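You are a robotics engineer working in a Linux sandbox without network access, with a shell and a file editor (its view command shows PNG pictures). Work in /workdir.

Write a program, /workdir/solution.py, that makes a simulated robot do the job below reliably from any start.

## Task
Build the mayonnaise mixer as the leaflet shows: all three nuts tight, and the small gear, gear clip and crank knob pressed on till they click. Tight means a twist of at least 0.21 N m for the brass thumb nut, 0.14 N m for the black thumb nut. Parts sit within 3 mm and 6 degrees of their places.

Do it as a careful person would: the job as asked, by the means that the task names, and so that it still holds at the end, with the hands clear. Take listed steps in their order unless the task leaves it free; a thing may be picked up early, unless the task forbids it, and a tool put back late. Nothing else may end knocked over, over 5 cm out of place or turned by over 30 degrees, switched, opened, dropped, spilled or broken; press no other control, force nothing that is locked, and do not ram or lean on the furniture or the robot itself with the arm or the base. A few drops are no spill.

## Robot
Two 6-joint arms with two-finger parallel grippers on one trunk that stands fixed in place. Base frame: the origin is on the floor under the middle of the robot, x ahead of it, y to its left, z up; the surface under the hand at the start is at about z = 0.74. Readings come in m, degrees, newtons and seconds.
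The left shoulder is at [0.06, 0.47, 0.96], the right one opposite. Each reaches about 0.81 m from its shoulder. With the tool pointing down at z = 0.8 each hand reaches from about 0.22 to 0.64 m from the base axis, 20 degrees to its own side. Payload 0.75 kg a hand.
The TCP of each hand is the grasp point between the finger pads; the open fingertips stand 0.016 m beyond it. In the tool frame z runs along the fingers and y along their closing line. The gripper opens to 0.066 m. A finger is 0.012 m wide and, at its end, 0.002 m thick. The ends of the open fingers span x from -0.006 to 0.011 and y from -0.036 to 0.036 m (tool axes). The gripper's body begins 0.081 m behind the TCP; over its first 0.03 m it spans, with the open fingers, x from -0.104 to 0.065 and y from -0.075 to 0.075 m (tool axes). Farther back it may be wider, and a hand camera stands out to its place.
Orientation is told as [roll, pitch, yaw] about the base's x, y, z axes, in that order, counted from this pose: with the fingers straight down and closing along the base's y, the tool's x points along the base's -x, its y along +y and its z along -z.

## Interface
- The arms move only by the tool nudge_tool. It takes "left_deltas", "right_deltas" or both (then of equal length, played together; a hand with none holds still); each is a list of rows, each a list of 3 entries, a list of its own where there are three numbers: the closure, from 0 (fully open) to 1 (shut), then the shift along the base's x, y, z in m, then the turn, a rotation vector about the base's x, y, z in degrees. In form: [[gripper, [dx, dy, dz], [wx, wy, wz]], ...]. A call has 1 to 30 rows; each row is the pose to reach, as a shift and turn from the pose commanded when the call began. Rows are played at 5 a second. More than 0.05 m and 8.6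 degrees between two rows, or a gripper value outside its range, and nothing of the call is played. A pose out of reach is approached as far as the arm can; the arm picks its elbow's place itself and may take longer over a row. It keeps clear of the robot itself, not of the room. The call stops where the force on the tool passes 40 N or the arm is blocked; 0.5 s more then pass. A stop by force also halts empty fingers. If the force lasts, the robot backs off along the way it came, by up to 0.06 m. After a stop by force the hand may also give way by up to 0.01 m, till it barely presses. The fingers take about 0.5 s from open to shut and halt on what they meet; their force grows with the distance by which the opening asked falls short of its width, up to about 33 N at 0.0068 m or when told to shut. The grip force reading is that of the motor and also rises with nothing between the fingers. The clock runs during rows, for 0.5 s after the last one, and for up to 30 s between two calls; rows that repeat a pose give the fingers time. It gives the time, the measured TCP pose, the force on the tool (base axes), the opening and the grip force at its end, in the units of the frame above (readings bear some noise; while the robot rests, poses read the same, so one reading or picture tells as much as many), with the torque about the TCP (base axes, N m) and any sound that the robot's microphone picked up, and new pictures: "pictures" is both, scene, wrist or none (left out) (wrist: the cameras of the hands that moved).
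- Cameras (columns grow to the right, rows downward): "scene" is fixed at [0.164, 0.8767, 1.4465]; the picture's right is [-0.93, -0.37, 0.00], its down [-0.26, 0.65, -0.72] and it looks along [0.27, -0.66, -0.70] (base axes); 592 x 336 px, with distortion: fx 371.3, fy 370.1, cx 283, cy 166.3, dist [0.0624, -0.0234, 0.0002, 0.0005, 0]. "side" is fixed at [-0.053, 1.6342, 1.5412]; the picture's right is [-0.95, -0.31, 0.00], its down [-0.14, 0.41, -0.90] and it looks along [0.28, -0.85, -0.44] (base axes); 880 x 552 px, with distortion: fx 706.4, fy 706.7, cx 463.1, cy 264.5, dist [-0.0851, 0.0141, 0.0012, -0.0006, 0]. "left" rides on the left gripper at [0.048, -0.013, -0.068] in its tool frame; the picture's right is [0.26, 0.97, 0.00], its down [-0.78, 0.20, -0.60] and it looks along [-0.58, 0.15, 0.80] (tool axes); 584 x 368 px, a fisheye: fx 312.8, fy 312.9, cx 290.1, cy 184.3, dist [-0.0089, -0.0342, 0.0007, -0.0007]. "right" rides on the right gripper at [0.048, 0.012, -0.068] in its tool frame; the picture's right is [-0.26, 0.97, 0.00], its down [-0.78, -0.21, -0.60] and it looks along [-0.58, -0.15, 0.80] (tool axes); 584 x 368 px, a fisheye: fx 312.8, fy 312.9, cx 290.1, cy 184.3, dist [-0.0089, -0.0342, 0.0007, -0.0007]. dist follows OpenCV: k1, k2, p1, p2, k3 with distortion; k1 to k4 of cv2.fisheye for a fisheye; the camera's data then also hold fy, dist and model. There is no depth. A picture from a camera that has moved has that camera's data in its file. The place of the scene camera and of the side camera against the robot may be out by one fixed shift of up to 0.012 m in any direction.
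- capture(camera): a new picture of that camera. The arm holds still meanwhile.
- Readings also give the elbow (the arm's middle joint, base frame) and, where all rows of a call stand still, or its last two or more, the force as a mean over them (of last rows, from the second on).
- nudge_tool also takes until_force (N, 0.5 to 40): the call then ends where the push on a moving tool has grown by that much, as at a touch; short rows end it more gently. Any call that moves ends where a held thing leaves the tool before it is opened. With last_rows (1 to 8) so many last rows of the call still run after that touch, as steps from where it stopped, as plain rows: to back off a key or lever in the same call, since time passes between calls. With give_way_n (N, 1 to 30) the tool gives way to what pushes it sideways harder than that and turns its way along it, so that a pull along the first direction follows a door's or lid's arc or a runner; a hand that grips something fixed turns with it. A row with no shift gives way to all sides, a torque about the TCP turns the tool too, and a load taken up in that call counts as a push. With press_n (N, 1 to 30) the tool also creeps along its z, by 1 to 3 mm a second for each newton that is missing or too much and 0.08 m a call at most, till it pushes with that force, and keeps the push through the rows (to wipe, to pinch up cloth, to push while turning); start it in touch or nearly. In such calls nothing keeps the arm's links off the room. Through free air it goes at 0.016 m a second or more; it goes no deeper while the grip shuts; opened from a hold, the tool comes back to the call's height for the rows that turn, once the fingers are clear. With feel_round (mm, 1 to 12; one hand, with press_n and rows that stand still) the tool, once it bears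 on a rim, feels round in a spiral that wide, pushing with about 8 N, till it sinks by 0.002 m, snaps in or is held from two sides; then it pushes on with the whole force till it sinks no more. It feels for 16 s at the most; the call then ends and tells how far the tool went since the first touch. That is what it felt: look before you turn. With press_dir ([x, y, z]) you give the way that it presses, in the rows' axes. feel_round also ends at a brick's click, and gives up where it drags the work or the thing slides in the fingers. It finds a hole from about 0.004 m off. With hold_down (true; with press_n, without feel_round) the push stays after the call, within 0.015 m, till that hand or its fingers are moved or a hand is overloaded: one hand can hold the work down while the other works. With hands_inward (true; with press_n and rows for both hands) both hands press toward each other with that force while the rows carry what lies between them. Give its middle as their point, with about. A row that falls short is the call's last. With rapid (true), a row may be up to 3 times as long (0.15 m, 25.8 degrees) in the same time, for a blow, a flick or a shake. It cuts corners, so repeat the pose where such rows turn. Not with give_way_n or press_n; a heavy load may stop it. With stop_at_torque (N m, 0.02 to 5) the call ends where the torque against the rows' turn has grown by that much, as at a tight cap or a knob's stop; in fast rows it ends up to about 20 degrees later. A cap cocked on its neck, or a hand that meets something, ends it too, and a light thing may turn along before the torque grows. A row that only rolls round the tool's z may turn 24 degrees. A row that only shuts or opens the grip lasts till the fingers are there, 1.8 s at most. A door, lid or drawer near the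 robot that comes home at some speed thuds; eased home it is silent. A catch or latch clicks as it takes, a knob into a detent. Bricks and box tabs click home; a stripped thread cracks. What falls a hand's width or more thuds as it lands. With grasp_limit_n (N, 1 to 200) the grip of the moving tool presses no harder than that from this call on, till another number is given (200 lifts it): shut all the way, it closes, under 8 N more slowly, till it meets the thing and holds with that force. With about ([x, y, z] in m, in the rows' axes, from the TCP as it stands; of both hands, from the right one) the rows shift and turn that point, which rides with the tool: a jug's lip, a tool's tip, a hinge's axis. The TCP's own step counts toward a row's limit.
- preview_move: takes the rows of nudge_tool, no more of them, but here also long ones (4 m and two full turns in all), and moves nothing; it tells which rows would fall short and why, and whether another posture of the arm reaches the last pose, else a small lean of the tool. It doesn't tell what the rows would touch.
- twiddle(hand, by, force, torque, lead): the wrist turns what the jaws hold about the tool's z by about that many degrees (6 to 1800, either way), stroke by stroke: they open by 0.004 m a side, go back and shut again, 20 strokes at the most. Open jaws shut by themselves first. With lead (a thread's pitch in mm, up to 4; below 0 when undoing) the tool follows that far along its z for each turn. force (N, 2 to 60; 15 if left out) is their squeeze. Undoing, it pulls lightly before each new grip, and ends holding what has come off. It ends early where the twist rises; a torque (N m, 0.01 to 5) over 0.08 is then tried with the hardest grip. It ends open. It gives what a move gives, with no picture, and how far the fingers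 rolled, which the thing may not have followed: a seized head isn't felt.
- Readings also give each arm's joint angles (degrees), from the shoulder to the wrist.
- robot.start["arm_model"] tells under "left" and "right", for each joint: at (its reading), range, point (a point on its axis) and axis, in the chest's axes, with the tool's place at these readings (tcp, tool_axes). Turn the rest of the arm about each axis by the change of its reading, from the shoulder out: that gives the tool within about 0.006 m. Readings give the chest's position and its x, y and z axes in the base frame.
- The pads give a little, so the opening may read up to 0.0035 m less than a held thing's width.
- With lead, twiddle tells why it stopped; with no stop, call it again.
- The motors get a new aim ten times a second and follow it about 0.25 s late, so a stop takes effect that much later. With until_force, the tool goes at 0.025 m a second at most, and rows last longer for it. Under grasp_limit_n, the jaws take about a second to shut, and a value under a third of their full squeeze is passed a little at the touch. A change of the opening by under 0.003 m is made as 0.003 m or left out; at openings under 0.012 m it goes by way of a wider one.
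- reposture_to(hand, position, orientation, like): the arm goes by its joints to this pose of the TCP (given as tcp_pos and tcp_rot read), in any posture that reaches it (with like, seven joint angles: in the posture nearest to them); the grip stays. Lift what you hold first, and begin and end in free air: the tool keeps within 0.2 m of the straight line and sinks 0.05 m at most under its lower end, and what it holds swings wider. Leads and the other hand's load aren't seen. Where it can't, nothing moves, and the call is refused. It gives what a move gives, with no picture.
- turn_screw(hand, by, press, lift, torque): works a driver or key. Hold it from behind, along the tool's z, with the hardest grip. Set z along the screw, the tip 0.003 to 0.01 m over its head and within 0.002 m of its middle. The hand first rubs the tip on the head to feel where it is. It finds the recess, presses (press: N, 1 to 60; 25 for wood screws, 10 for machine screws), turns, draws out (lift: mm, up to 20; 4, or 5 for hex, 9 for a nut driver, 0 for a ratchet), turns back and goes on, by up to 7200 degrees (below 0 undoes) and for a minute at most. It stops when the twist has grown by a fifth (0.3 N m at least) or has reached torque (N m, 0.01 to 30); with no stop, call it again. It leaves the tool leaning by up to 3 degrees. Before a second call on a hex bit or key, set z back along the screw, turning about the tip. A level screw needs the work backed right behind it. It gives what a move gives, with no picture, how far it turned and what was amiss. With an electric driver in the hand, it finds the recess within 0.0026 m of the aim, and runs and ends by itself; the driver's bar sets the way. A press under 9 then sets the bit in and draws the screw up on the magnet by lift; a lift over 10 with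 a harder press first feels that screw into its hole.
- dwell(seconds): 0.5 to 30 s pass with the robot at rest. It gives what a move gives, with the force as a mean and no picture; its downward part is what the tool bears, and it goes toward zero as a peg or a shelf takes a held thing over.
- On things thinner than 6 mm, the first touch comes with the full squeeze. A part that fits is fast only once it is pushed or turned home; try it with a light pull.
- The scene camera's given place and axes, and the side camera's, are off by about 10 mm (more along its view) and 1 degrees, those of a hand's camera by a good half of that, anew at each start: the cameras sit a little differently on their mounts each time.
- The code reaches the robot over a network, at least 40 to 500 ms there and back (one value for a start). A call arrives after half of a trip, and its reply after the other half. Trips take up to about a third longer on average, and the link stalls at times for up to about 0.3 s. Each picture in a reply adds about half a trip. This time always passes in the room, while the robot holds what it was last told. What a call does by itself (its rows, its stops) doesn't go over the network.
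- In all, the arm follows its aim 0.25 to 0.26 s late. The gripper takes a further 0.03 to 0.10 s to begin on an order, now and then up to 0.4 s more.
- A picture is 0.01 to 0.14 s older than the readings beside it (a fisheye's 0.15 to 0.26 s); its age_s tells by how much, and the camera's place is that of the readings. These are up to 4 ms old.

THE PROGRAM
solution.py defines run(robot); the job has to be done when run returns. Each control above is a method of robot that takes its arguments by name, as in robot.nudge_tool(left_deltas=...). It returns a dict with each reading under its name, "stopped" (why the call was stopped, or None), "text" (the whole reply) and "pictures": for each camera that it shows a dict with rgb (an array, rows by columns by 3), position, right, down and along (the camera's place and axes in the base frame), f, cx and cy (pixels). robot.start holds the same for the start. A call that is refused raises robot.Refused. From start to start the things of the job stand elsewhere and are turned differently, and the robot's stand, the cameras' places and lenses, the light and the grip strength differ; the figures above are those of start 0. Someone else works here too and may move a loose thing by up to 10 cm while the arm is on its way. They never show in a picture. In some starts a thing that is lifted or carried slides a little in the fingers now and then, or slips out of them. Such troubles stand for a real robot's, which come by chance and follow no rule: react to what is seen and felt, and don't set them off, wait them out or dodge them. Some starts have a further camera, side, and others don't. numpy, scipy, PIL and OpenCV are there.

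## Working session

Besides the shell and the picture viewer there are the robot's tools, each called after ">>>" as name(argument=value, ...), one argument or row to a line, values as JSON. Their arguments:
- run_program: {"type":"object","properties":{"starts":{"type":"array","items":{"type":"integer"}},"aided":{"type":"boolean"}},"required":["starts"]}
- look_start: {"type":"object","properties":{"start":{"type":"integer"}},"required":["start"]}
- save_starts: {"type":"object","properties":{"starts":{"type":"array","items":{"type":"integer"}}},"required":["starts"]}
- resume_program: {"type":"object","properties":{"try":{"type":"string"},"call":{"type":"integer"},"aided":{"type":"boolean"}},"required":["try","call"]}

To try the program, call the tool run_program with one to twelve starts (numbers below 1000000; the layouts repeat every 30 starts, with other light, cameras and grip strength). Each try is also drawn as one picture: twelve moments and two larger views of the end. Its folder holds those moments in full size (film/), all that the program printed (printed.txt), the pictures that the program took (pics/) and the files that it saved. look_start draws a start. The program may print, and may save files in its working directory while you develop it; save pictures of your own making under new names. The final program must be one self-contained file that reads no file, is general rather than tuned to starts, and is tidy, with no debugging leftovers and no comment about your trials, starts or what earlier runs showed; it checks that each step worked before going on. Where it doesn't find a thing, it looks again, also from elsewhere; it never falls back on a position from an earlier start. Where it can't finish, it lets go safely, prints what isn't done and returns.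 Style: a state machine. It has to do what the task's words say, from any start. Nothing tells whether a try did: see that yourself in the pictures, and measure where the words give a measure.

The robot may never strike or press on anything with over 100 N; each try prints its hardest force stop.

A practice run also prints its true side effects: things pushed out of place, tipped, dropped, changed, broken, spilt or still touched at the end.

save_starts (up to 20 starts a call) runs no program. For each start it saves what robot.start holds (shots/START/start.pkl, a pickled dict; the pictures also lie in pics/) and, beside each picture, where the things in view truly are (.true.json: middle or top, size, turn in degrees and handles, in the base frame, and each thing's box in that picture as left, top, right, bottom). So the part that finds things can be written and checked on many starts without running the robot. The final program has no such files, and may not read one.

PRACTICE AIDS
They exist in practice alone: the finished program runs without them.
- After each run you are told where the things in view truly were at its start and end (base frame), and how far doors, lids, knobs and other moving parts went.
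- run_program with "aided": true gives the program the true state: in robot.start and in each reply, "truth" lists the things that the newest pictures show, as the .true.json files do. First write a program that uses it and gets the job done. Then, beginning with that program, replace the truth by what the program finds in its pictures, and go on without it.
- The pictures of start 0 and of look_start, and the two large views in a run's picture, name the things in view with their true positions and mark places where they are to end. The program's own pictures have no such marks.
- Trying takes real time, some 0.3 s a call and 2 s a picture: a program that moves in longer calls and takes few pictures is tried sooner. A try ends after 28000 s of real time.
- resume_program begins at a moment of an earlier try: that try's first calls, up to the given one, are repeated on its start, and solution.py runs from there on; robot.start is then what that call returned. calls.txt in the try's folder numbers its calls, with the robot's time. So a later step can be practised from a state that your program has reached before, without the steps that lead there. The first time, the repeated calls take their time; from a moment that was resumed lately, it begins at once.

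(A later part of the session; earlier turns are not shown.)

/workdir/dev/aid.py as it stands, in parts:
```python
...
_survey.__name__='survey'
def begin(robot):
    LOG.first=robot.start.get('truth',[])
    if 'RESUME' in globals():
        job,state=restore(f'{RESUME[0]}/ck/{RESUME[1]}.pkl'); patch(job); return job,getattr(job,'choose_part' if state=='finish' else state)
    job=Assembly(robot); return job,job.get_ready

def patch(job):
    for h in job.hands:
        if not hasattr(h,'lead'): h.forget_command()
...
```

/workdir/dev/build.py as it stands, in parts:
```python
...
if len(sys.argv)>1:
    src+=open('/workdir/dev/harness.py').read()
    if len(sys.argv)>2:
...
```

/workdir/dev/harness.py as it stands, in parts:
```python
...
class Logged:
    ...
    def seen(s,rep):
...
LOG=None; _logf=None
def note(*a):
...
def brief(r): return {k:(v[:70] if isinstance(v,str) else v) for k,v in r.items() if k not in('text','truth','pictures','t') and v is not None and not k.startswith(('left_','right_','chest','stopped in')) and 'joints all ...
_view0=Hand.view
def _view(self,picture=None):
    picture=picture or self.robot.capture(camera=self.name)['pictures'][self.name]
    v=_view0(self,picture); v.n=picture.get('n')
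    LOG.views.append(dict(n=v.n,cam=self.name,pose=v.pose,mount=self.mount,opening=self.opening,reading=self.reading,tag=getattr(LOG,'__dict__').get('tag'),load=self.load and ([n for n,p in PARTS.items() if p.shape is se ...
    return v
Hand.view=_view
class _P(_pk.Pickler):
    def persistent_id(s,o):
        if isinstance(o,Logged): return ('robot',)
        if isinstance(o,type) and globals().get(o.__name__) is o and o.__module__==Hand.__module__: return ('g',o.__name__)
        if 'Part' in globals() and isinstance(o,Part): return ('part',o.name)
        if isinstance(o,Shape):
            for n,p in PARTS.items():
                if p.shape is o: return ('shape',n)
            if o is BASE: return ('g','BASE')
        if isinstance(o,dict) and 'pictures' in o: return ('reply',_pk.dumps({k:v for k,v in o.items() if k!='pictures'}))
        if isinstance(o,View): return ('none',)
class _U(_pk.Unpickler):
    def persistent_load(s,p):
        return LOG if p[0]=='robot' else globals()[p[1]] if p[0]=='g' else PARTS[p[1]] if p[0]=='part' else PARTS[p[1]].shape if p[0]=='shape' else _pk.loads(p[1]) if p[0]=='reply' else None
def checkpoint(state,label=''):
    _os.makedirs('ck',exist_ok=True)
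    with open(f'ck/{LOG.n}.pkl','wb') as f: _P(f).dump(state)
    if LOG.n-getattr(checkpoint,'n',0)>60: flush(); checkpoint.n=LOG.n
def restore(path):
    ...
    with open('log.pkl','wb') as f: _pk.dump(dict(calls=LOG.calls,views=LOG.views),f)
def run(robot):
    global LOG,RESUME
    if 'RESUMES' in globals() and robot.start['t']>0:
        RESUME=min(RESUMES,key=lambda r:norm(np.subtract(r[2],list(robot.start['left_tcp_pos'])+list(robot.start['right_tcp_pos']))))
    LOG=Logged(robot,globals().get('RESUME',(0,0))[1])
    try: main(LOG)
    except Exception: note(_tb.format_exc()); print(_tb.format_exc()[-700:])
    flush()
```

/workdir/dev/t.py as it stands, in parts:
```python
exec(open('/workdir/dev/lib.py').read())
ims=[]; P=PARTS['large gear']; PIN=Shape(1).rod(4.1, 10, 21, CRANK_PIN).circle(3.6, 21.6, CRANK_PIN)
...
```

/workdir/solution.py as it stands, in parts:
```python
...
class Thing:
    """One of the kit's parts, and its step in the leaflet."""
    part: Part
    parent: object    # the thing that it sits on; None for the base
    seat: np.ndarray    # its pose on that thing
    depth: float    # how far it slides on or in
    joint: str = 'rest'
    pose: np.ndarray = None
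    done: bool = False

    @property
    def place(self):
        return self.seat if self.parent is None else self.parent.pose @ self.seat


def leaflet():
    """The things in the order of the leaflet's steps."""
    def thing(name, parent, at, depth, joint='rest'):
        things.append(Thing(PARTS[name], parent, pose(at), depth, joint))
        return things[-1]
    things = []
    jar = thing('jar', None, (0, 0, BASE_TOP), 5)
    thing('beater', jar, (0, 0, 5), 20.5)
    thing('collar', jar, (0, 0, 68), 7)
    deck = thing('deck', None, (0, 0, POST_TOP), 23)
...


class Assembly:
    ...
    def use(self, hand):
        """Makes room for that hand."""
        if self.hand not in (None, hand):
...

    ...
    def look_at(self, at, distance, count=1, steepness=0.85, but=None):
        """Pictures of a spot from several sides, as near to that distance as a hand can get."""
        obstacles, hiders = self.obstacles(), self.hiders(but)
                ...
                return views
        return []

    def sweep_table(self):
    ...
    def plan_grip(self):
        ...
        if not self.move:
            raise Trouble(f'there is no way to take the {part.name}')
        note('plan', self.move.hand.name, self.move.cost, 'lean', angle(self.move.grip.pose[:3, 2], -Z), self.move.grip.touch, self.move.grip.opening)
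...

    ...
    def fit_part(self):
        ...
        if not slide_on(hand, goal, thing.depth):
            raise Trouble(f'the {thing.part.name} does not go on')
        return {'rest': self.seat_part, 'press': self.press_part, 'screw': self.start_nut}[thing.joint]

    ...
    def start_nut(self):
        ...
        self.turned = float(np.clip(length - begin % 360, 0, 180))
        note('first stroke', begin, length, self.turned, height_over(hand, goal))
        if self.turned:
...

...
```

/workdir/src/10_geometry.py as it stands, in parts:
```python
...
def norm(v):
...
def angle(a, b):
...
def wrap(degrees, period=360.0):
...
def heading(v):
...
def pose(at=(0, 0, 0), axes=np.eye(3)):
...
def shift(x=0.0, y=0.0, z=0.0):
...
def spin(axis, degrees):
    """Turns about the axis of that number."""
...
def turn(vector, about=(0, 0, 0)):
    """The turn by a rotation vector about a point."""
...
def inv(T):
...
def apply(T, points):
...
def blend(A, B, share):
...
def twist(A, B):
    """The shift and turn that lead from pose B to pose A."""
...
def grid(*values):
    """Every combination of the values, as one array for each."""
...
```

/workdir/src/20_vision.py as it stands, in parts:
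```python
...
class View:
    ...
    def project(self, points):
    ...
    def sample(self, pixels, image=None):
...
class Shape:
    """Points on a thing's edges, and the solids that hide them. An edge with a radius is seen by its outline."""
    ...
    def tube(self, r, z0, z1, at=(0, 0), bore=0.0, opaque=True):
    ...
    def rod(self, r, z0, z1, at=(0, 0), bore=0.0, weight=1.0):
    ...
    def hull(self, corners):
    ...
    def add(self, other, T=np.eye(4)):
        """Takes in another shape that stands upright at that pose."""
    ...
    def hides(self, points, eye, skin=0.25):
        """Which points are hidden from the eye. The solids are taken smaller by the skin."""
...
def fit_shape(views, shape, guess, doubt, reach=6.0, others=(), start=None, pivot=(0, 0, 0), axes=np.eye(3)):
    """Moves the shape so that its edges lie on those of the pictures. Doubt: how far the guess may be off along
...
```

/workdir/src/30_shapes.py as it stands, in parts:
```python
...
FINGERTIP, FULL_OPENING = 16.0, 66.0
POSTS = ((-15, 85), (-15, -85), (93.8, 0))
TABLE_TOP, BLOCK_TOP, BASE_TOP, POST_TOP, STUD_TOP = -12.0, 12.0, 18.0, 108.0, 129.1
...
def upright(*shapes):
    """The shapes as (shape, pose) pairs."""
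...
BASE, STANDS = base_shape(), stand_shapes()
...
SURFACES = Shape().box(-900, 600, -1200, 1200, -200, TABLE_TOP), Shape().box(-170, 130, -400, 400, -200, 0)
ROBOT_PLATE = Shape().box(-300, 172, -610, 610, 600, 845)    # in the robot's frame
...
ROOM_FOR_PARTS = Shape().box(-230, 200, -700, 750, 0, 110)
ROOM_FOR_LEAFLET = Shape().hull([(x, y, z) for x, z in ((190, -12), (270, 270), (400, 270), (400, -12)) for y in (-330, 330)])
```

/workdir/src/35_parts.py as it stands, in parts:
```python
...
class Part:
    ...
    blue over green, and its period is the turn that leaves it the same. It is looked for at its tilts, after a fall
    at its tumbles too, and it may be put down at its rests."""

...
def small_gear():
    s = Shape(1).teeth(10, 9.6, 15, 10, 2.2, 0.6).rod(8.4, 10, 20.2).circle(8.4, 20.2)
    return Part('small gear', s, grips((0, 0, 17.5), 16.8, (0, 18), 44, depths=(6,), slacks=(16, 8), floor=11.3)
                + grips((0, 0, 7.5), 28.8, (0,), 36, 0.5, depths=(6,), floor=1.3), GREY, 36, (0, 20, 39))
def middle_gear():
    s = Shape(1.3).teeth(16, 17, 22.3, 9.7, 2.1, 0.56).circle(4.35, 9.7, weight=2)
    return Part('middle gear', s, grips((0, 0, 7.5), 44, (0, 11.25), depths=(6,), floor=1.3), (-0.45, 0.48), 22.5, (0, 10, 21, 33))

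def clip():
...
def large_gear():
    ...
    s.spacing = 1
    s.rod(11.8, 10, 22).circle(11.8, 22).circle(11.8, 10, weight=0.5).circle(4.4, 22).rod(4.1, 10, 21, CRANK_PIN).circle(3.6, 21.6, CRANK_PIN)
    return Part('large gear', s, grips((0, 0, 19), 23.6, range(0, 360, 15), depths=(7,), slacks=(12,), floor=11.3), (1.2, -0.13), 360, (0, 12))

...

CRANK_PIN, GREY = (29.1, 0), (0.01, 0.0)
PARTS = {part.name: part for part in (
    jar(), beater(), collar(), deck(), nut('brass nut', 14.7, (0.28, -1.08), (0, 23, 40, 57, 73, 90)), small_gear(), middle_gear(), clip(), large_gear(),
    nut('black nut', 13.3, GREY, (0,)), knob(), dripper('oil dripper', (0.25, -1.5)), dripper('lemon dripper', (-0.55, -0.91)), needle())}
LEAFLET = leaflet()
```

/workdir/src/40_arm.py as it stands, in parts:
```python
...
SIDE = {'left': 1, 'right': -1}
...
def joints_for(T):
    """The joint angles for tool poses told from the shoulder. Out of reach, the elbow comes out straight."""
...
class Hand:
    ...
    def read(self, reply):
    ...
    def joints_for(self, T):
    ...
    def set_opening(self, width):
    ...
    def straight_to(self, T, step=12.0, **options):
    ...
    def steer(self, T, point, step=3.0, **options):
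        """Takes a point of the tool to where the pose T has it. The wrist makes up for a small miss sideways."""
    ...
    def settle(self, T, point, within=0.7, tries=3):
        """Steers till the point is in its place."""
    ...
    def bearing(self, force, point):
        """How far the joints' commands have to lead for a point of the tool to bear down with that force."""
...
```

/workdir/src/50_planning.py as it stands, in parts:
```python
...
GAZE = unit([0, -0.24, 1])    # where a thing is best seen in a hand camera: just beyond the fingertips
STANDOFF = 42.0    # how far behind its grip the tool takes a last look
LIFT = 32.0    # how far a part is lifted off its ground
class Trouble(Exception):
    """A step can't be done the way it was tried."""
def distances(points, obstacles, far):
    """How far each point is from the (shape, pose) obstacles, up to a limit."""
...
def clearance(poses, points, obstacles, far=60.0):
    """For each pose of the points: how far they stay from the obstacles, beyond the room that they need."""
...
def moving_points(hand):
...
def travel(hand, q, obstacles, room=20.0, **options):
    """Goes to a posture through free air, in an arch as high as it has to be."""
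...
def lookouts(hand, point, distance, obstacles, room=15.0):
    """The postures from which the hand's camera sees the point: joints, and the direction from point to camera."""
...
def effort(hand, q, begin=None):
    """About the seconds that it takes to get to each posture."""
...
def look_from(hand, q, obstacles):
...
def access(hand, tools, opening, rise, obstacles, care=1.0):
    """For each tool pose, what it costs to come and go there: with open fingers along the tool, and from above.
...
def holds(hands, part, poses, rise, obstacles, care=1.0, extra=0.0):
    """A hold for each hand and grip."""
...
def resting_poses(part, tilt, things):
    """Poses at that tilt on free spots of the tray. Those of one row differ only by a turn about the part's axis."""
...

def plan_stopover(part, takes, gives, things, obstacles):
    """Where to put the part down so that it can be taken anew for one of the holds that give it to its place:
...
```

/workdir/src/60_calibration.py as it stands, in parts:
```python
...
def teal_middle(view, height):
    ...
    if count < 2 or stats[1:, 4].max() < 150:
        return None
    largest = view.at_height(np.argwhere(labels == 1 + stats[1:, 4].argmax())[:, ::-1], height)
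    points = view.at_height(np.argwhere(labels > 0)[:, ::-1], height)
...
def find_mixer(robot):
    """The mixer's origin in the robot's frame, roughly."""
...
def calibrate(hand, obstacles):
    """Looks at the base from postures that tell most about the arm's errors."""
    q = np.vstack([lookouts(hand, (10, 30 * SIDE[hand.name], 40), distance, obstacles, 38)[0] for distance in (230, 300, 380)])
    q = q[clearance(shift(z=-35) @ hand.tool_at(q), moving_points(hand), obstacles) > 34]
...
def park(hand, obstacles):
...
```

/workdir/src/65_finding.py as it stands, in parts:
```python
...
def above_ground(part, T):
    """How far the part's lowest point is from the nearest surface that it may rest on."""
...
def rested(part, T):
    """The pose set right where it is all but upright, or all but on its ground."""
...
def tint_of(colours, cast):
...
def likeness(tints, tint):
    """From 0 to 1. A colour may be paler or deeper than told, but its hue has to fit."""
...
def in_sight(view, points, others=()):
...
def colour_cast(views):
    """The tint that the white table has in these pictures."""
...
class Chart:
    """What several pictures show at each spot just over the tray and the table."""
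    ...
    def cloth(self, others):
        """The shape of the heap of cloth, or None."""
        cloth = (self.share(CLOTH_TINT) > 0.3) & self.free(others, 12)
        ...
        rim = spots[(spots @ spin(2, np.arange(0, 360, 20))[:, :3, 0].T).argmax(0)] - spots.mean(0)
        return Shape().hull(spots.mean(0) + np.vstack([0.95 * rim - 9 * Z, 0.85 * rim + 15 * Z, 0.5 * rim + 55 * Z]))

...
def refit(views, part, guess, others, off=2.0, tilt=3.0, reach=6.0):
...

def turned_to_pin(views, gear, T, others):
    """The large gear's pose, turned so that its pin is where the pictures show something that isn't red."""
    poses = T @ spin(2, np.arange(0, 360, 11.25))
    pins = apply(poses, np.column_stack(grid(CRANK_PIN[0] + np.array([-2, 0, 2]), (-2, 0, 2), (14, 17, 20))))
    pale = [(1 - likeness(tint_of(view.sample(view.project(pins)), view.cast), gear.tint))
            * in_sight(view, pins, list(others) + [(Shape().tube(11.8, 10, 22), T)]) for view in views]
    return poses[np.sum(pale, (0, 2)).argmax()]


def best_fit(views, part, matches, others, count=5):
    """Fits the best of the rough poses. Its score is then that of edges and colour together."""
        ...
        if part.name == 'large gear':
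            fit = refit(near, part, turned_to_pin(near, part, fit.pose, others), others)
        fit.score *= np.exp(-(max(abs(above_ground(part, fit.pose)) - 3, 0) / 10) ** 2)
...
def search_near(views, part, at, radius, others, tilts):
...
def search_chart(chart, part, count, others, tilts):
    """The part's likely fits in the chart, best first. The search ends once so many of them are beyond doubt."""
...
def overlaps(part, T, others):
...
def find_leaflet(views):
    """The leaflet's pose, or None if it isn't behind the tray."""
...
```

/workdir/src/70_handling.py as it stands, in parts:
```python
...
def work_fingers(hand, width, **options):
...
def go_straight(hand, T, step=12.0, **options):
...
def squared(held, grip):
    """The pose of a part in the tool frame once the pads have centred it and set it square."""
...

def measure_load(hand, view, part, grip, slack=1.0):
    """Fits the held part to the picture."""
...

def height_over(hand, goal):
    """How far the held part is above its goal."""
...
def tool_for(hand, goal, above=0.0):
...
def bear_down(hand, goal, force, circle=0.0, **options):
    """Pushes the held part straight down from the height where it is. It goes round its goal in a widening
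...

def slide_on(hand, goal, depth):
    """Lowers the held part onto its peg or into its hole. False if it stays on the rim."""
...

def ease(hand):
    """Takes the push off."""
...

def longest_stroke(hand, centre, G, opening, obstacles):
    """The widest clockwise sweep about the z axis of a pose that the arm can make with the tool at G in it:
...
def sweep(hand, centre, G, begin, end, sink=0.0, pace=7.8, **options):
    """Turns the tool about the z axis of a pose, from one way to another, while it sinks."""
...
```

```bash
cd /workdir && python3 - <<'E'
def sub(f,a,b,cnt=1):
    s=open(f).read(); assert a in s,(f,a); open(f,'w').write(s.replace(a,b,cnt))
f='src/65_finding.py'
s=open(f).read(); i=s.index('def turned_to_pin'); j=s.index('def best_fit')
s=s[:i]+'''def turned_to_pin(views, gear, T, others):
    """The large gear's fit, turned by whole teeth so that its pin is where the pictures show it: not red, and round."""
    poses, around = T @ spin(2, np.arange(0, 360, 11.25)), list(others) + [(Shape().tube(11.8, 10, 22), T)]
    pins = apply(poses, np.column_stack(grid(CRANK_PIN[0] + np.array([-2, 0, 2]), (-2, 0, 2), (14, 17, 20))))
    pale = [(1 - likeness(tint_of(view.sample(view.project(pins)), view.cast), gear.tint)) * in_sight(view, pins, around) for view in views]
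    best = max(poses[np.argsort(np.sum(pale, (0, 2)))[-4:]], key=lambda T: fit_shape(views, PIN, T, [0.4] * 6, 3, around).score)
    return refit(views, gear, best, others)


'''+s[j:]
s=s.replace("fit = refit(near, part, turned_to_pin(near, part, fit.pose, others), others)","fit = turned_to_pin(near, part, fit.pose, others)")
open(f,'w').write(s)
f='src/35_parts.py'
sub(f,".circle(4.4, 22).rod(4.1, 10, 21, CRANK_PIN).circle(3.6, 21.6, CRANK_PIN)",".circle(4.4, 22).add(PIN)")
sub(f,"CRANK_PIN, GREY = (29.1, 0), (0.01, 0.0)\n","CRANK_PIN, GREY = (29.1, 0), (0.01, 0.0)\nPIN = Shape(0.7).rod(4.1, 10, 21, CRANK_PIN).circle(3.6, 21.6, CRANK_PIN)\n")

f='src/70_handling.py'
s=open(f).read(); i=s.index('def measure_load'); j=s.index('def height_over')
s=s[:i]+'''def holding(hand, grip):
    return hand.closure == 1 and abs(hand.opening - grip.width + 1.2) < 2.2


def measure_load(hand, part, grip):
    """Finds where the part is in the fingers; it may have slid or swung between the pads."""
    view, held = hand.view(), hand.load[1]
    view.pose, view.blockers = hand.mount, view.blockers[:1]
    down, touch = -hand.tool[2, :3] * (1, 0, 1), apply(held, grip.touch)

    def fit(slide, swung):
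        guess = pose(slide * down) @ turn(swung * Y, touch) @ held
        found = fit_shape([view], part.shape, guess, [1.5, 0.4, 1.5, 1.5, 4, 2], 10, pivot=grip.touch, axes=held[:3, :3].T)
        found.score -= 0.04 * bool(slide or swung)
        return found
    best = max((fit(slide, swung) for slide in (0, 3.5, 7) for swung in (0, -7, 7, -15, 15)), key=lambda found: found.score)
    note('in hand', best.score, best.count, hand.opening, twist(best.pose @ pose(grip.touch), held @ pose(grip.touch)))
    if not holding(hand, grip):
        raise Trouble(f'the {part.name} is not in the fingers')
    if best.score > 0.3:
        hand.load = part.shape, best.pose


'''+s[j:]
i=s.index('def slide_on'); j=s.index('def ease')
s=s[:i]+'''def slide_on(hand, goal, depth, entered):
    """Lowers the held part onto its peg or into its hole, which begins at that height over the goal. False if it
    doesn't get down to the height at which it has entered."""
    tip = hand.load[1][:3, 3]
    hand.steer(tool_for(hand, goal, depth + 3.5), tip)
    hand.settle(tool_for(hand, goal, depth + 3), tip)
    note('aimed', twist(hand.tool @ hand.load[1], goal))
    hand.steer(tool_for(hand, goal, max(depth - 4.5, -0.5)), tip, 2.0, touching=True)
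    for circle in (0, 2, 3.5, 5):
        note('entering', circle, height_over(hand, goal) - depth, twist(hand.tool @ hand.load[1], goal)[:2])
        if height_over(hand, goal) < entered or hand.reply['stopped']:
            break
        bear_down(hand, goal, 4.5, circle)
    return height_over(hand, goal) < entered


def push_home(hand, goal, within):
    """Takes a part that has entered its place down to its seat. False if it stays further above it than that."""
    tip = hand.load[1][:3, 3]
    if height_over(hand, goal) > 3:
        along = shift(z=-height_over(hand, goal)) @ hand.tool
        hand.steer(blend(along, tool_for(hand, goal), 0.3), tip, 3.0, touching=True)
    for force, circle, near in ((3, 0, 0.8), (6, 1.5, within - 0.8), (9, 2.5, within)):
        note('seating', force, twist(hand.tool @ hand.load[1], goal))
        if height_over(hand, goal) < near:
            break
        bear_down(hand, goal, force, circle)
    return height_over(hand, goal) < within


def press_down(hand, goal, forces, clicks):
    """Bears down harder and harder till more than so many clicks have been heard, or the fingers slide past the goal."""
    for force in forces:
        if hand.clicks > clicks or height_over(hand, goal) < -3 or hand.reply['stopped']:
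            break
        bear_down(hand, goal, force, rest=3)
        note('press', force, twist(hand.tool @ hand.load[1], goal), brief(hand.reply))
    ease(hand)
    return hand.clicks > clicks


'''+s[j:]
s=s.replace('''def longest_stroke''','''def back_off(hand):
    """Leaves a place with open fingers along the tool, or with a load straight up, as far as the arm can."""
    hand.straight_to(shift(z=LIFT) @ hand.tool if hand.load else hand.tool @ shift(z=-STANDOFF), 9)


def pressing_tools(top):
    """Tool poses in which the lower corners of the fingertips touch a level top, and each one's corner in the tool frame."""
    way, lean = grid(np.arange(0, 360, 15), np.arange(-60, 61, 10))
    corners = np.column_stack([np.where(lean > 0, -5.0, np.where(lean < 0, 7.0, 1.0)), 0 * way, 0 * way + FINGERTIP])
    return top @ spin(2, way) @ spin(1, 180 - lean) @ pose(-corners), corners


def longest_stroke''')
open(f,'w').write(s)
E
cat > src/80_assembly.py <<'E'
# ----------------------------------------------------------------------------
# The job, as a state machine: each state is a method that gives the next one.
# ----------------------------------------------------------------------------
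PITCH, THREAD = 1.25, 7.5    # of the nuts: how far they sink in a turn, and in all
TWISTS = {'brass nut': (26, 0.27), 'black nut': (21, 0.19)}    # the grip in N, and the twist to stop at in N m
SEARCH_ORDER = (('deck', 'large gear', 'collar', 'middle gear'), ('lemon dripper', 'oil dripper', 'knob', 'brass nut'),
                ('jar',), ('small gear', 'black nut', 'needle', 'clip'), ('beater',))
MOST_SETBACKS = 10    # for one thing


@dataclass(eq=False)
class Thing:
    """One of the kit's parts, and its step in the leaflet."""
    part: Part
    parent: object    # the thing that it sits on; None for the base
    seat: np.ndarray    # its pose on that thing
    depth: float    # how far it slides on or in
    rise: float    # how far over its seat it is clear of everything
    joint: str
    pose: np.ndarray = None    # None while it is in a hand or hasn't been found
    placed: bool = False
    fast: bool = False
    done: bool = False
    turned: float = 0.0
    fell: bool = False
    setbacks: int = 0
    stopovers: int = 0
    missed_at: tuple = ()    # the spots where it was looked for in vain

    @property
    def place(self):
        return self.seat if self.parent is None else self.parent.pose @ self.seat

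    @property
    def middle(self):
        return apply(self.pose, self.part.middle)

    @property
    def tilts(self):
        return tuple(sorted({*self.part.tilts, *(self.part.tumbles if self.fell or len(self.missed_at) > 1 else ())}))


def kit():
    """The things in the order of the leaflet's steps."""
    def thing(name, parent, at, depth, joint='rest', rise=0):
        things.append(Thing(PARTS[name], parent, pose(at), depth, max(depth, rise) + 12, joint))
        return things[-1]
    things = []
    jar = thing('jar', None, (0, 0, BASE_TOP), 5)
    thing('beater', jar, (0, 0, 5), 20.5)
    thing('collar', jar, (0, 0, 68), 7)
    deck = thing('deck', None, (0, 0, POST_TOP), 23)
    for at in POSTS[:2]:
        thing('brass nut', None, (*at, POST_TOP + 10), 11.1, 'screw')
    thing('small gear', deck, (0, 0, 10), 16, 'press')
    thing('middle gear', deck, (33.1, 0, 10), 18)
    thing('clip', deck, (33.1, 0, 20), 8, 'press')
    crank = thing('large gear', deck, (93.8, 0, 10), 32)
    thing('black nut', deck, (93.8, 0, 32), 10, 'screw')
    thing('knob', crank, (*CRANK_PIN, 10), 11.6, 'press')
    cups = [thing(name, deck, (-28, y, -1.3), 11.1) for name, y in (('oil dripper', 24), ('lemon dripper', -24))]
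    for cup in cups:
        thing('needle', cup, (0, 0, 10), 14, rise=40)
    return things


class Scene:
    """What is known of the table, and the looking that keeps it known."""

    def __init__(self, robot):
        origin = find_mixer(robot)
        self.hands = [Hand(robot, name, origin) for name in SIDE]
        self.hand = self.hands[1]
        self.things = kit()
        self.clutter = upright(ROOM_FOR_PARTS, ROOM_FOR_LEAFLET)

    def shapes(self, *but):
        return [(thing.part.shape, thing.pose) for thing in self.things if thing.pose is not None and thing not in but]

    def hiders(self, *but):
        return upright(BASE, *STANDS) + self.shapes(*but)

    def obstacles(self, *but):
        robot = pose(np.mean([hand.errors[:3] - hand.shoulder for hand in self.hands], 0))
        return upright(*SURFACES) + [(ROBOT_PLATE, robot)] + self.clutter + self.hiders(*but)

    def neighbours(self, thing, within):
        """The loose things next to one, the nearest first."""
        gaps = {other: distances(apply(other.pose, other.part.shape.skin), [(thing.part.shape, thing.pose)], within).min()
                for other in self.things if other is not thing and other.pose is not None and not other.placed}
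        return sorted((other for other in gaps if gaps[other] < within), key=gaps.get)

    def use(self, hand):
        """Makes room for that hand."""
        if self.hand is not hand:
            park(self.hand, self.obstacles())
        self.hand = hand

    def look_at(self, at, distance, count=1, steepness=0.85, but=None):
        """Pictures of a spot from several sides, as near to that distance as a hand can get."""
        obstacles, hiders = self.obstacles(), self.hiders(but)
        for further in (0, 45, 105, 180):
            for hand in sorted(self.hands, key=lambda hand: norm(hand.errors[:2] - at[:2]) - 120 * (hand is self.hand)):
                q, sides = lookouts(hand, at, distance + further, obstacles)
                if len(q) < 20:
                    continue
                self.use(hand)
                hidden = np.any([shape.hides(apply(inv(T), at + 200 * sides), apply(inv(T), at)) for shape, T in hiders], 0)
                views, cost = [], 5 * np.abs(sides[:, 2] - steepness) + 4 * hidden
                for _ in range(count):
                    choice = np.argmin(cost + 0.3 * effort(hand, q))
                    views.append(look_from(hand, q[choice], obstacles))
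                    cost += 3 * np.maximum(0, 1 - angle(sides, sides[choice]) / 45)
                return views
        return []

    def look_over(self, xs, ys, distance, steepness):
        """Pictures of the table at a grid of spots, from well above what may lie there."""
        known, self.clutter = self.clutter, self.clutter + upright(ROOM_FOR_PARTS)
        try:
            return [view for k, y in enumerate(ys[::-SIDE[self.hand.name]]) for x in xs[::(-1) ** k]
                    for view in self.look_at(np.array([x, y, 0]), distance, steepness=steepness)]
        finally:
            self.clutter = known

    def find(self, chart, things):
        """Gives each of the things the best fit in the chart that no other thing has a better claim to."""
        for names in SEARCH_ORDER:
            wanted, claims = [thing for thing in things if thing.part.name in names], []
            for part, thing in {thing.part: thing for thing in wanted}.items():
                count = sum(other.part is part for other in wanted) + len(thing.missed_at)
                for fit in search_chart(chart, part, count, self.hiders() + self.clutter, thing.tilts):
                    misses = sum(norm(apply(fit.pose, part.middle) - at) < 25 for at in thing.missed_at)
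                    claims.append((fit.score * 0.65 ** misses, part, rested(part, fit.pose)))
            for score, part, T in sorted(claims, key=lambda claim: -claim[0]):
                thing = next((thing for thing in wanted if thing.part is part and thing.pose is None), None)
                note('claim', part.name, score, apply(T, part.middle), bool(thing)) if score > 0.25 else 0
                if thing and score > 0.25 and not overlaps(part, T, self.hiders()):
                    thing.pose = T

    def spot(self, thing, views, least=0.42):
        """Looks for a loose thing close to where it was last seen. False if it isn't there."""
        part, others = thing.part, self.hiders(thing)
        fit = best_fit(views, part, [(1.0, thing.pose)] + search_near(views, part, thing.middle, 12, others, thing.tilts), others)
        note('spot', part.name, fit.score, fit.count, apply(fit.pose, part.middle) - thing.middle, angle(fit.pose[:3, 2], Z), above_ground(part, fit.pose))
        if fit.score > least:
            thing.pose = rested(part, fit.pose)
        return fit.score > least

    def follow_tray(self, views):
        """Allows for a slip of the tray on the table, which the base shows."""
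        fit = fit_shape(views, BASE, np.eye(4), [4, 4, 0.7, 0.2, 0.2, 1.5], 8, self.shapes())
        note('tray', fit.score, fit.count, twist(fit.pose, np.eye(4)))
        if fit.score > 0.45 and fit.count > 150:
            back = inv(shift(*fit.pose[:2, 3]) @ spin(2, heading(fit.pose[:3, 0])))
            for view in views:
                view.pose = back @ view.pose
            for hand in self.hands if np.linalg.norm(apply(back, BASE.skin) - BASE.skin, axis=1).max() > 1.2 else ():
                hand.errors[:4] = *apply(back, hand.errors[:3]), hand.errors[3] + heading(back[:3, 0])


class Assembly:
    def __init__(self, robot):
        self.robot = robot
        self.scene = Scene(robot)
        self.step = self.scene.things[0]    # the thing whose turn it is
        self.thing = self.grip = self.taken = self.goal = None    # the thing in work, and how it is taken and put
        self.stopover = False
        self.clicks = 0

    @property
    def hand(self):
        return self.scene.hand

    def run(self, state):
        while state:
            note('STATE', state.__name__, self.step.part.name)
            checkpoint((self, state.__name__), state.__name__)
            try:
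                state = state()
            except (Trouble, self.robot.Refused) as trouble:
                print(f'Setback: {trouble}.')
                note('SETBACK', trouble)
                self.step.setbacks += 1
                over = self.step.setbacks - MOST_SETBACKS
                state = self.recover if over < 0 else self.give_up if over < 3 else None

    # Getting to know the arms and the table

    def get_ready(self):
        for hand in self.scene.hands:
            self.scene.use(hand)
            calibrate(hand, self.scene.obstacles())
        return self.survey

    def survey(self):
        scene = self.scene
        views = scene.look_over((-100, 110), np.linspace(-480, 540, 9), 260, 1.0)
        for hand in scene.hands:
            hand.cast[:] = colour_cast([view for view in views if view.hand is hand])
        chart, leaflet = Chart(views, (-205, -580), (300, 720)), find_leaflet(views)
        scene.clutter = upright(ROOM_FOR_LEAFLET) if leaflet is None else [(LEAFLET.shape, leaflet)]
        scene.find(chart, [thing for thing in scene.things if thing.part.name in SEARCH_ORDER[0]])
        scene.clutter += chart.cloth(scene.hiders())
        scene.find(chart, [thing for thing in scene.things if thing.pose is None])
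        for first, second in zip(scene.things, scene.things[1:]):
            if first.part is second.part and second.pose is not None and first.middle[1] < second.middle[1]:
                first.pose, second.pose = second.pose, first.pose
        return self.choose_part

    # Finding the next part

    def choose_part(self):
        waiting = [thing for thing in self.scene.things if not thing.done]
        if not waiting:
            return self.finish
        self.step = self.thing = waiting[0]
        return self.check_part if self.thing.placed else self.search_part if self.thing.pose is None else self.look_at_part

    def look_at_part(self):
        scene, thing = self.scene, self.thing
        misses = len(thing.missed_at)
        views = scene.look_at(thing.middle, 125 + 0.43 * thing.part.size, 2, (0.85, 0.95, 0.75)[misses % 3], thing)
        if not views or not scene.spot(thing, views, max(0.42 - 0.02 * misses, 0.33)):
            thing.missed_at += (thing.middle,)
            thing.pose = None
            raise Trouble(f'the {thing.part.name} is not where it was')
        for other in scene.neighbours(thing, 45):
            if other.part.size < 200:
                scene.spot(other, views)
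        return self.plan_move

    def search_part(self):
        """Looks round the spot where the part was, and every other time over the whole table."""
        scene, thing = self.scene, self.thing
        if thing.missed_at and thing.setbacks % 3:
            x, y, _ = thing.missed_at[-1]
            views = scene.look_over((x - 55, x + 55), (y - 60, y + 60), 230, 1.0)
            chart = Chart(views, (max(x - 170, -215), y - 170), (x + 170, y + 170))
        else:
            views = scene.look_over((-125, 0, 140), np.linspace(-520, 580, 9), 250, (0.95, 0.85)[thing.setbacks % 2])
            chart = Chart(views, (-215, -680), (340, 760))
        scene.find(chart, [thing])
        if thing.pose is None:
            raise Trouble(f'the {thing.part.name} is not to be seen')
        return self.look_at_part

    # Moving it

    def goals_of(self, thing):
        """The poses that the thing may have in its place, and what speaks against each. The crank's pin is to
        point ahead as in the leaflet, unless that is too far for the hands."""
        if thing.part.name != 'large gear':
            return thing.place @ thing.part.spins, 0.0
        ways = np.arange(0, 360, 30)
        goals = thing.place @ spin(2, ways)
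        far = np.min([np.linalg.norm(apply(goals, (*CRANK_PIN, 0))[:, :2] - hand.errors[:2], axis=1) for hand in self.scene.hands], 0)
        return goals, 2.0 * (ways > 0) + np.maximum(far - 690, 0) / 12

    def plan_move(self):
        """Takes the part straight to its place if one hand can do that well, else by way of the tray."""
        scene, thing, part = self.scene, self.thing, self.thing.part
        goals, extra = self.goals_of(thing)
        takes = holds(scene.hands, part, thing.pose @ part.spins, LIFT, scene.obstacles(), 0.5)
        gives = holds(scene.hands, part, goals, thing.rise, scene.obstacles(thing) + [(part.shape, goals[0])], 1.0, extra)
        take, give = min(zip(takes, gives), key=lambda pair: pair[0].cost + pair[1].cost)
        direct, self.goal, self.stopover = take.cost + give.cost, give.pose, False
        least = min(hold.cost for hold in takes) + min(hold.cost for hold in gives)
        note('plan', take.hand.name, direct, 'least', least, 'lean', take.grip.lean, take.grip.touch, take.grip.opening)
        if not np.isfinite(least):
            raise Trouble(f'there is no way to take the {part.name}')
        if direct > least + 3.5 + 3 * thing.stopovers:
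            cost, first, rest = plan_stopover(part, takes, gives, scene.hiders(thing) + scene.clutter, scene.obstacles(thing))
            note('stopover', cost, first and (first.hand.name, first.grip.lean, rest[:3, 3].round(), angle(rest[:3, 2], Z)))
            if cost < direct + 2.5 - 3 * thing.stopovers:
                take, self.goal, self.stopover = first, rest, True
            elif not np.isfinite(direct):
                raise Trouble(f'there is no way to bring the {part.name} to its place')
        scene.use(take.hand)
        self.grip, thing.pose = take.grip, take.pose
        return self.take_part

    def take_part(self):
        scene, thing, part, hand, grip = self.scene, self.thing, self.thing.part, self.hand, self.grip
        hand.set_opening(grip.opening)
        view = look_from(hand, hand.joints_for(thing.pose @ grip.pose @ shift(z=-STANDOFF)), scene.obstacles())
        fit = refit([view], part, thing.pose, scene.hiders(thing), 1.5, 1.5)
        note('last look', fit.score, fit.count, twist(fit.pose @ pose(grip.touch), thing.pose @ pose(grip.touch)))
        if fit.score < 0.3:
            raise Trouble(f'the {part.name} is not before the fingers')
        thing.pose = fit.pose
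        tool = thing.pose @ grip.pose
        go_straight(hand, tool @ shift(z=-20))
        hand.settle(tool @ shift(z=-20), (0, 0, 10), 1.2, 2)
        go_straight(hand, tool, 6)
        hand.settle(tool, (0, 0, 10), 1.5, 2)
        work_fingers(hand, 0)
        note('gripped', hand.opening, grip.width, twist(np.eye(4), inv(hand.tool) @ tool), hand.squeeze)
        if not holding(hand, grip):
            raise Trouble(f'the fingers missed the {part.name}')
        hand.load = part.shape, squared(inv(hand.tool) @ thing.pose, grip)
        thing.pose, thing.missed_at = None, ()
        go_straight(hand, shift(z=LIFT) @ hand.tool, 8, rest=2, pictures='wrist')
        measure_load(hand, part, grip)
        return self.put_down if self.stopover else self.carry_part

    def bring_over(self, goal, rise, higher=12):
        """Carries the part to that height over a pose, and sees how it is held then."""
        hand = self.hand
        travel(hand, hand.joints_for(tool_for(hand, goal, rise + higher)), self.scene.obstacles())
        go_straight(hand, tool_for(hand, goal, rise), 8, rest=2, pictures='wrist')
        measure_load(hand, self.thing.part, self.grip)

    def put_down(self):
        hand, goal = self.hand, self.goal
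        self.bring_over(goal, 20)
        hand.steer(tool_for(hand, goal, 5), hand.load[1][:3, 3])
        hand.steer(tool_for(hand, goal, -1), hand.load[1][:3, 3], 2.0, touching=True)
        if height_over(hand, goal) > 0.5:
            bear_down(hand, goal, 2.5)
        note('put down', twist(hand.tool @ hand.load[1], goal))
        self.thing.stopovers += 1
        self.let_go()
        return self.choose_part

    def carry_part(self):
        scene, thing, hand, grip = self.scene, self.thing, self.hand, self.grip
        goals = self.goal @ thing.part.spins
        cost = access(hand, goals @ inv(hand.load[1]), grip.opening, thing.rise, scene.obstacles())
        goal = goals[cost.argmin()]
        self.bring_over(goal, thing.rise, 45 if thing.part.name == 'collar' else 12)
        shape, T = (thing.parent.part.shape, thing.parent.pose) if thing.parent else (BASE, np.eye(4))
        fit = fit_shape([hand.view()], shape, T, [1, 1, 1, 0.3, 0.3, 0.3], 6, [pair for pair in scene.hiders() if pair[0] is not shape],
                        pivot=apply(inv(T), goal[:3, 3]))
        note('parent', fit.score, fit.count, twist(fit.pose @ inv(T) @ goal, goal))
        self.goal = fit.pose @ inv(T) @ goal if fit.score > 0.35 else goal
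        return self.fit_part

    # Fitting it

    def fit_part(self):
        thing, hand = self.thing, self.hand
        self.clicks = hand.clicks
        if not slide_on(hand, self.goal, thing.depth, THREAD + 1.4 if thing.joint == 'screw' else max(thing.depth - 3.3, 1.6)):
            raise Trouble(f'the {thing.part.name} does not go on')
        return {'rest': self.seat_part, 'press': self.press_part, 'screw': self.start_nut}[thing.joint]

    def let_go(self):
        hand = self.hand
        self.thing.pose, hand.load = hand.tool @ hand.load[1], None
        ease(hand)
        work_fingers(hand, self.grip.opening)
        back_off(hand)

    def seat_part(self):
        thing = self.thing
        if not push_home(self.hand, self.goal, 2.5):
            raise Trouble(f'the {thing.part.name} does not go home')
        thing.placed = thing.fast = True
        self.let_go()
        return self.check_part

    def press_part(self):
        thing, hand = self.thing, self.hand
        if not push_home(hand, self.goal, 3.5):
            raise Trouble(f'the {thing.part.name} does not go home')
        thing.placed, thing.fast = True, press_down(hand, self.goal, np.arange(9, hand.squeeze, 4), self.clicks)
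        self.let_go()
        thing.pose = self.goal
        return self.check_part

    def press_top(self):
        """Presses the part home with the fingertips, which takes no grip."""
        scene, thing = self.scene, self.thing
        top = thing.pose @ shift(z=thing.part.shape.skin[:, 2].max())
        tools, corners = pressing_tools(top)
        costs = np.array([access(hand, shift(z=3) @ tools, 8, 15, scene.obstacles()) + (angle(tools[:, :3, 2], -Z) / 35) ** 2 for hand in scene.hands])
        k, choice = np.unravel_index(costs.argmin(), costs.shape)
        if not np.isfinite(costs.min()):
            raise Trouble(f'there is no way to press the {thing.part.name}')
        hand, tool, corner = scene.hands[k], tools[choice], corners[choice]
        scene.use(hand)
        hand.set_opening(8)
        view = look_from(hand, hand.joints_for(shift(z=18) @ tool), scene.obstacles())
        fit = refit([view], thing.part, thing.pose, scene.hiders(thing), 1.0, 0.3)
        note('top', hand.name, angle(tool[:3, 2], -Z), fit.score, twist(fit.pose, thing.pose))
        tool = pose(fit.pose[:3, 3] - thing.pose[:3, 3]) @ tool
        hand.steer(shift(z=4) @ tool, corner)
        hand.settle(shift(z=4) @ tool, corner)
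        hand.steer(tool, corner, 2.0, touching=True)
        hand.load = Shape(), pose(corner)
        try:
            thing.fast = press_down(hand, tool @ pose(corner), (5, 12, 18, 24, 30, 35), hand.clicks)
        finally:
            hand.load = None
        go_straight(hand, shift(z=25) @ hand.tool, 8)
        if not thing.fast:
            raise Trouble(f'the {thing.part.name} did not click')
        return self.check_part

    def start_nut(self):
        """Turns the nut onto its thread as far as the hand can from where it is."""
        thing, hand, goal = self.thing, self.hand, self.goal
        centre, G = shift(z=height_over(hand, goal)) @ goal, inv(hand.load[1])
        begin, length = longest_stroke(hand, centre, G, self.grip.width, self.scene.obstacles())
        thing.placed, thing.turned = True, float(np.clip(length - begin % 360, 0, 180))
        note('first stroke', begin, length, thing.turned, height_over(hand, goal))
        if thing.turned:
            sweep(hand, centre, G, 0, -thing.turned, PITCH * thing.turned / 360, touching=True, push=hand.bearing(2, hand.load[1][:3, 3]))
        self.let_go()
        thing.pose = shift(z=THREAD - PITCH * thing.turned / 360) @ goal
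        return self.check_part

    def turn_nut(self):
        """Turns the nut down stroke by stroke, till two strokes in a row end at the twist that makes it tight."""
        scene, thing, part = self.scene, self.thing, self.thing.part
        obstacles, centre = scene.obstacles(thing), thing.pose
        hand, grip, (begin, length) = max(
            ((hand, grip, longest_stroke(hand, centre, grip.pose, grip.opening, obstacles))
             for hand in scene.hands for grip in part.grips if grip.opening > grip.width + 10 and abs(grip.lean) < 80),
            key=lambda way: way[2][1] - 60 * way[1].cost + 20 * (way[0] is self.hand))
        note('strokes', hand.name, grip.lean, length)
        if length < 20:
            raise Trouble(f'there is no room to turn the {part.name}')
        scene.use(hand)
        self.grip = grip
        hand.set_opening(grip.opening)
        view = look_from(hand, hand.joints_for(centre @ spin(2, begin) @ grip.pose @ shift(z=-STANDOFF)), scene.obstacles())
        fit = refit([view], part, centre, scene.hiders(thing), 1.0, 0.5)
        note('nut', fit.score, twist(fit.pose, centre))
        centre = pose((*fit.pose[:2, 3], centre[2, 3]), centre[:3, :3])
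        go_straight(hand, centre @ spin(2, begin) @ grip.pose, 6)
        squeeze, torque = TWISTS[part.name]
        stops, limit = 0, max(thing.turned, 2200) + 500
        while stops < 2 and thing.turned < limit:
            hand.settle(centre @ spin(2, begin) @ grip.pose, (0, 0, 10), 1.2, 2)
            work_fingers(hand, 0, grasp_limit_n=squeeze)
            if not holding(hand, grip):
                raise Trouble(f'the fingers missed the {part.name}')
            stroke = min(length, 50 if stops else max(2300 - thing.turned, 100))
            reply = sweep(hand, centre, grip.pose, begin, begin - stroke, PITCH * stroke / 360, touching=True, stop_at_torque=torque)
            turned = wrap(begin - stroke / 2 - heading((inv(centre) @ hand.tool @ inv(grip.pose))[:3, 0])) + stroke / 2
            stops = stops + 1 if 'torque' in (reply['stopped'] or '') and thing.turned + turned > 1700 else 0
            thing.turned += turned
            centre[2, 3] = thing.pose[2, 3] = thing.place[2, 3] + max(THREAD - PITCH * thing.turned / 360, 0)
            note('stroke', turned, thing.turned, twist(hand.tool, centre @ spin(2, begin - turned) @ grip.pose)[:3], reply[hand.name + '_torque'], hand.opening, str(reply['stopped'])[:16], reply.get('heard', ''))
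            work_fingers(hand, grip.opening, grasp_limit_n=200)
            if stops < 2:
                sweep(hand, centre, grip.pose, begin - turned, begin, pace=16, rapid=True)
        back_off(hand)
        if stops < 2:
            raise Trouble(f'the {part.name} does not get tight')
        thing.fast = True
        return self.check_part

    # Checking it

    def check_part(self):
        """Sees that the part is in its place. One that is not is taken again, one that isn't fast is made fast."""
        scene, thing, part = self.scene, self.thing, self.thing.part
        views = scene.look_at(thing.middle, 150 + 0.3 * part.size, 2, (0.8, 0.9, 0.7)[thing.setbacks % 3], thing)
        scene.follow_tray(views)
        others = scene.hiders(thing)
        for other in scene.things:
            if other.part.name == 'large gear' and other.done and not scene.things[-5].placed:
                other.pose = other.place @ spin(2, heading(turned_to_pin(views, other.part, other.pose, scene.hiders(other)).pose[:3, 0]) - heading(other.place[:3, 0]))
        fit = refit(views, part, thing.pose, others, 2.5, 3)
        off, tilt = fit.pose[:3, 3] - thing.place[:3, 3], angle(fit.pose[:3, 2], Z)
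        note('CHECK', part.name, fit.score, fit.count, off, tilt, truth_of(self, thing))
        if fit.score < 0.3 or norm(off[:2]) > 3 or tilt > 6 or off[2] > 3 + THREAD * (not thing.fast):
            thing.missed_at += (thing.middle,)
            if len(thing.missed_at) > 1:
                thing.placed = thing.fast = False
                thing.pose, thing.fell = fit.pose if fit.score > 0.3 else None, True
            raise Trouble(f'the {part.name} is not in its place')
        if thing.fast:
            off[2] = 0
        thing.pose = pose(thing.place[:3, 3] + off) @ spin(2, heading(fit.pose[:3, 0]))
        thing.done = thing.fast
        return self.choose_part if thing.done else self.turn_nut if thing.joint == 'screw' else self.press_top

    # Setbacks, and the end

    def recover(self):
        """Gets the hand clear, and goes on from how things are."""
        scene, thing, hand = self.scene, self.thing, self.hand
        if thing is None:
            return self.get_ready
        if hand.load and holding(hand, self.grip) and not thing.placed:
            ease(hand)
            back_off(hand)
            return self.put_down if self.stopover else self.carry_part
        if hand.load:
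            thing.fell, thing.missed_at = True, (apply(hand.tool @ hand.load[1], thing.part.middle),)
        if hand.closure == 1:
            hand.load = None
            work_fingers(hand, self.grip.opening, grasp_limit_n=200)
        if clearance(hand.tool[None], moving_points(hand), scene.obstacles())[0] < 15:
            back_off(hand)
        return self.choose_part

    def give_up(self):
        """Puts down what the hand holds."""
        scene, hand, part = self.scene, self.hand, self.thing and self.thing.part
        if hand.load and holding(hand, self.grip):
            poses = np.concatenate([resting_poses(part, tilt, scene.hiders() + scene.clutter).reshape(-1, 4, 4) for tilt in part.rests or part.tilts])
            self.goal = poses[access(hand, poses @ inv(hand.load[1]), self.grip.opening, LIFT, scene.obstacles()).argmin()]
            back_off(hand)
            self.put_down()
        elif hand.closure == 1:
            hand.load = None
            work_fingers(hand, self.grip.opening)
            back_off(hand)
        return self.finish

    def finish(self):
        park(self.hand, self.scene.obstacles())


def run(robot):
    try:
        job = Assembly(robot)
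    except Trouble as trouble:
        print(f'Nothing is done: {trouble}.')
        return
    job.run(job.get_ready)
    left = [thing.part.name for thing in job.scene.things if not thing.done]
    print('Not done: ' + ', '.join(left) + '.' if left else 'The mixer is built.')
E
python3 - <<'E'
def sub(f,a,b,cnt=1):
    s=open(f).read(); assert a in s,(f,a); open(f,'w').write(s.replace(a,b,cnt))
f='/workdir/src/65_finding.py'
sub(f,'"""The shape of the heap of cloth, or None."""','"""The heap of cloth as a list of (shape, pose) pairs, empty if there is none."""')
sub(f,'''< 5000:
            return None''','''< 5000:
            return []''')
sub(f,"return Shape().hull(spots.mean(0) + np.vstack([0.95 * rim - 9 * Z, 0.85 * rim + 15 * Z, 0.5 * rim + 55 * Z]))","return upright(Shape().hull(spots.mean(0) + np.vstack([0.95 * rim - 9 * Z, 0.85 * rim + 15 * Z, 0.5 * rim + 55 * Z])))")
f='/workdir/src/60_calibration.py'
sub(f,'''    q = np.vstack([lookouts(hand, (10, 30''','''    hand.sightings = []
    q = np.vstack([lookouts(hand, (10, 30''')
f='/workdir/dev/harness.py'
s=open(f).read(); i=s.index('_view0=Hand.view'); j=s.index('class _P')
s=s[:i]+'''_view0=Hand.view
def _view(self):
    v=_view0(self); picture=self.reply['pictures'][self.name]; v.n=picture.get('n')
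    LOG.views.append(dict(n=v.n,cam=self.name,pose=v.pose,mount=self.mount,opening=self.opening,reading=self.reading,cast=self.cast,tag=getattr(LOG,'__dict__').get('tag'),load=self.load and ([n for n,p in PARTS.items() if p.shape is self.load[0]][0],self.load[1]),lens={k:x for k,x in picture.items() if k!='rgb'}))
    return v
Hand.view=_view
TRUE={'jar':'mixer jar','collar':'splash collar','deck':'gear deck','brass nut':'brass thumb nut','black nut':'black thumb nut','clip':'gear clip','knob':'crank knob','needle':'drip needle'}
def truth_of(job,thing,at=None):
    ts=LOG.truth.get(TRUE.get(thing.part.name,thing.part.name),[])
    if not ts: return ''
    O=np.mean([h.shoulder-h.errors[:3] for h in job.scene.hands],0); O=np.array([round((O[0]-15)/50)*50+15,round((O[1]+2)/50)*50-2,752.])
    at=thing.middle if at is None else at
    t=min(ts,key=lambda t:norm(np.array(t['centre'])*1000-O-at))
    return f"TRUE {(np.array(t['centre'])*1000-O).round().astype(int)} z {(np.array(t['foot_top_z'])*1000-752).round().astype(int)} tilt {t['tilt']}"
'''+s[j:]
s=s.replace('''            if o is BASE: return ('g','BASE')''','''            for n in ('BASE','ROOM_FOR_PARTS','ROOM_FOR_LEAFLET'):
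                if o is globals()[n]: return ('g',n)
            if o is LEAFLET.shape: return ('leaflet',)''')
s=s.replace("return LOG if p[0]=='robot' else","return LOG if p[0]=='robot' else LEAFLET.shape if p[0]=='leaflet' else")
s=s.replace("    _os.makedirs('ck',exist_ok=True)\n","    _os.makedirs('ck',exist_ok=True); LOG.tag=(label,state[0].scene.things.index(state[0].step))\n")
s=s.replace("def run(robot):\n    global LOG,RESUME","""def begin(robot):
    if 'RESUME' in globals():
        job,state=restore(f'{RESUME[0]}/ck/{RESUME[1]}.pkl'); job.step.setbacks=min(job.step.setbacks,3)
        for a,b in zip(job.scene.things,kit()): a.seat,a.depth,a.joint,a.rise=b.seat,b.depth,b.joint,b.rise
        return job,getattr(job,'choose_part' if state=='finish' else state)
    job=Assembly(robot); return job,job.get_ready
def run(robot):
    global LOG,RESUME""")
open(f,'w').write(s)
f='/workdir/dev/lib.py'
sub(f,"v.d=d;","v.d=d; v.cast=d.get('cast',v.cast);")
E
cat > dev/m1.py <<'E'
def main(robot):
    job,state=begin(robot)
    job.run(state)
    left=[t.part.name for t in job.scene.things if not t.done]
    print('Not done:',left) if left else print('built'); note('END',left)
E
cat > dev/m_data.py <<'E'
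def main(robot):
    job,state=begin(robot); scene=job.scene
    LOG.tag='cal'; job.get_ready(); LOG.tag='survey'; job.survey(); checkpoint((job,'choose_part'))
    for th in sorted(scene.things,key=lambda t:-t.pose[1,3] if t.pose is not None else 0):
        if th.pose is None: note('MISSING',th.part.name); continue
        if th.part.name in('jar','deck','beater'): note('FOUND',th.part.name,th.middle,truth_of(job,th)); continue
        LOG.tag=(scene.things.index(th),th.part.name,th.middle); was=th.middle
        views=scene.look_at(th.middle,125+0.43*th.part.size,2,but=th); ok=scene.spot(th,views)
        note('FOUND' if ok else 'REJECTED',th.part.name,th.middle,angle(th.pose[:3,2],Z),truth_of(job,th))
    checkpoint((job,'choose_part'))
E
python3 dev/build.py dev/m_data.py
```

```text
2136 lines
```

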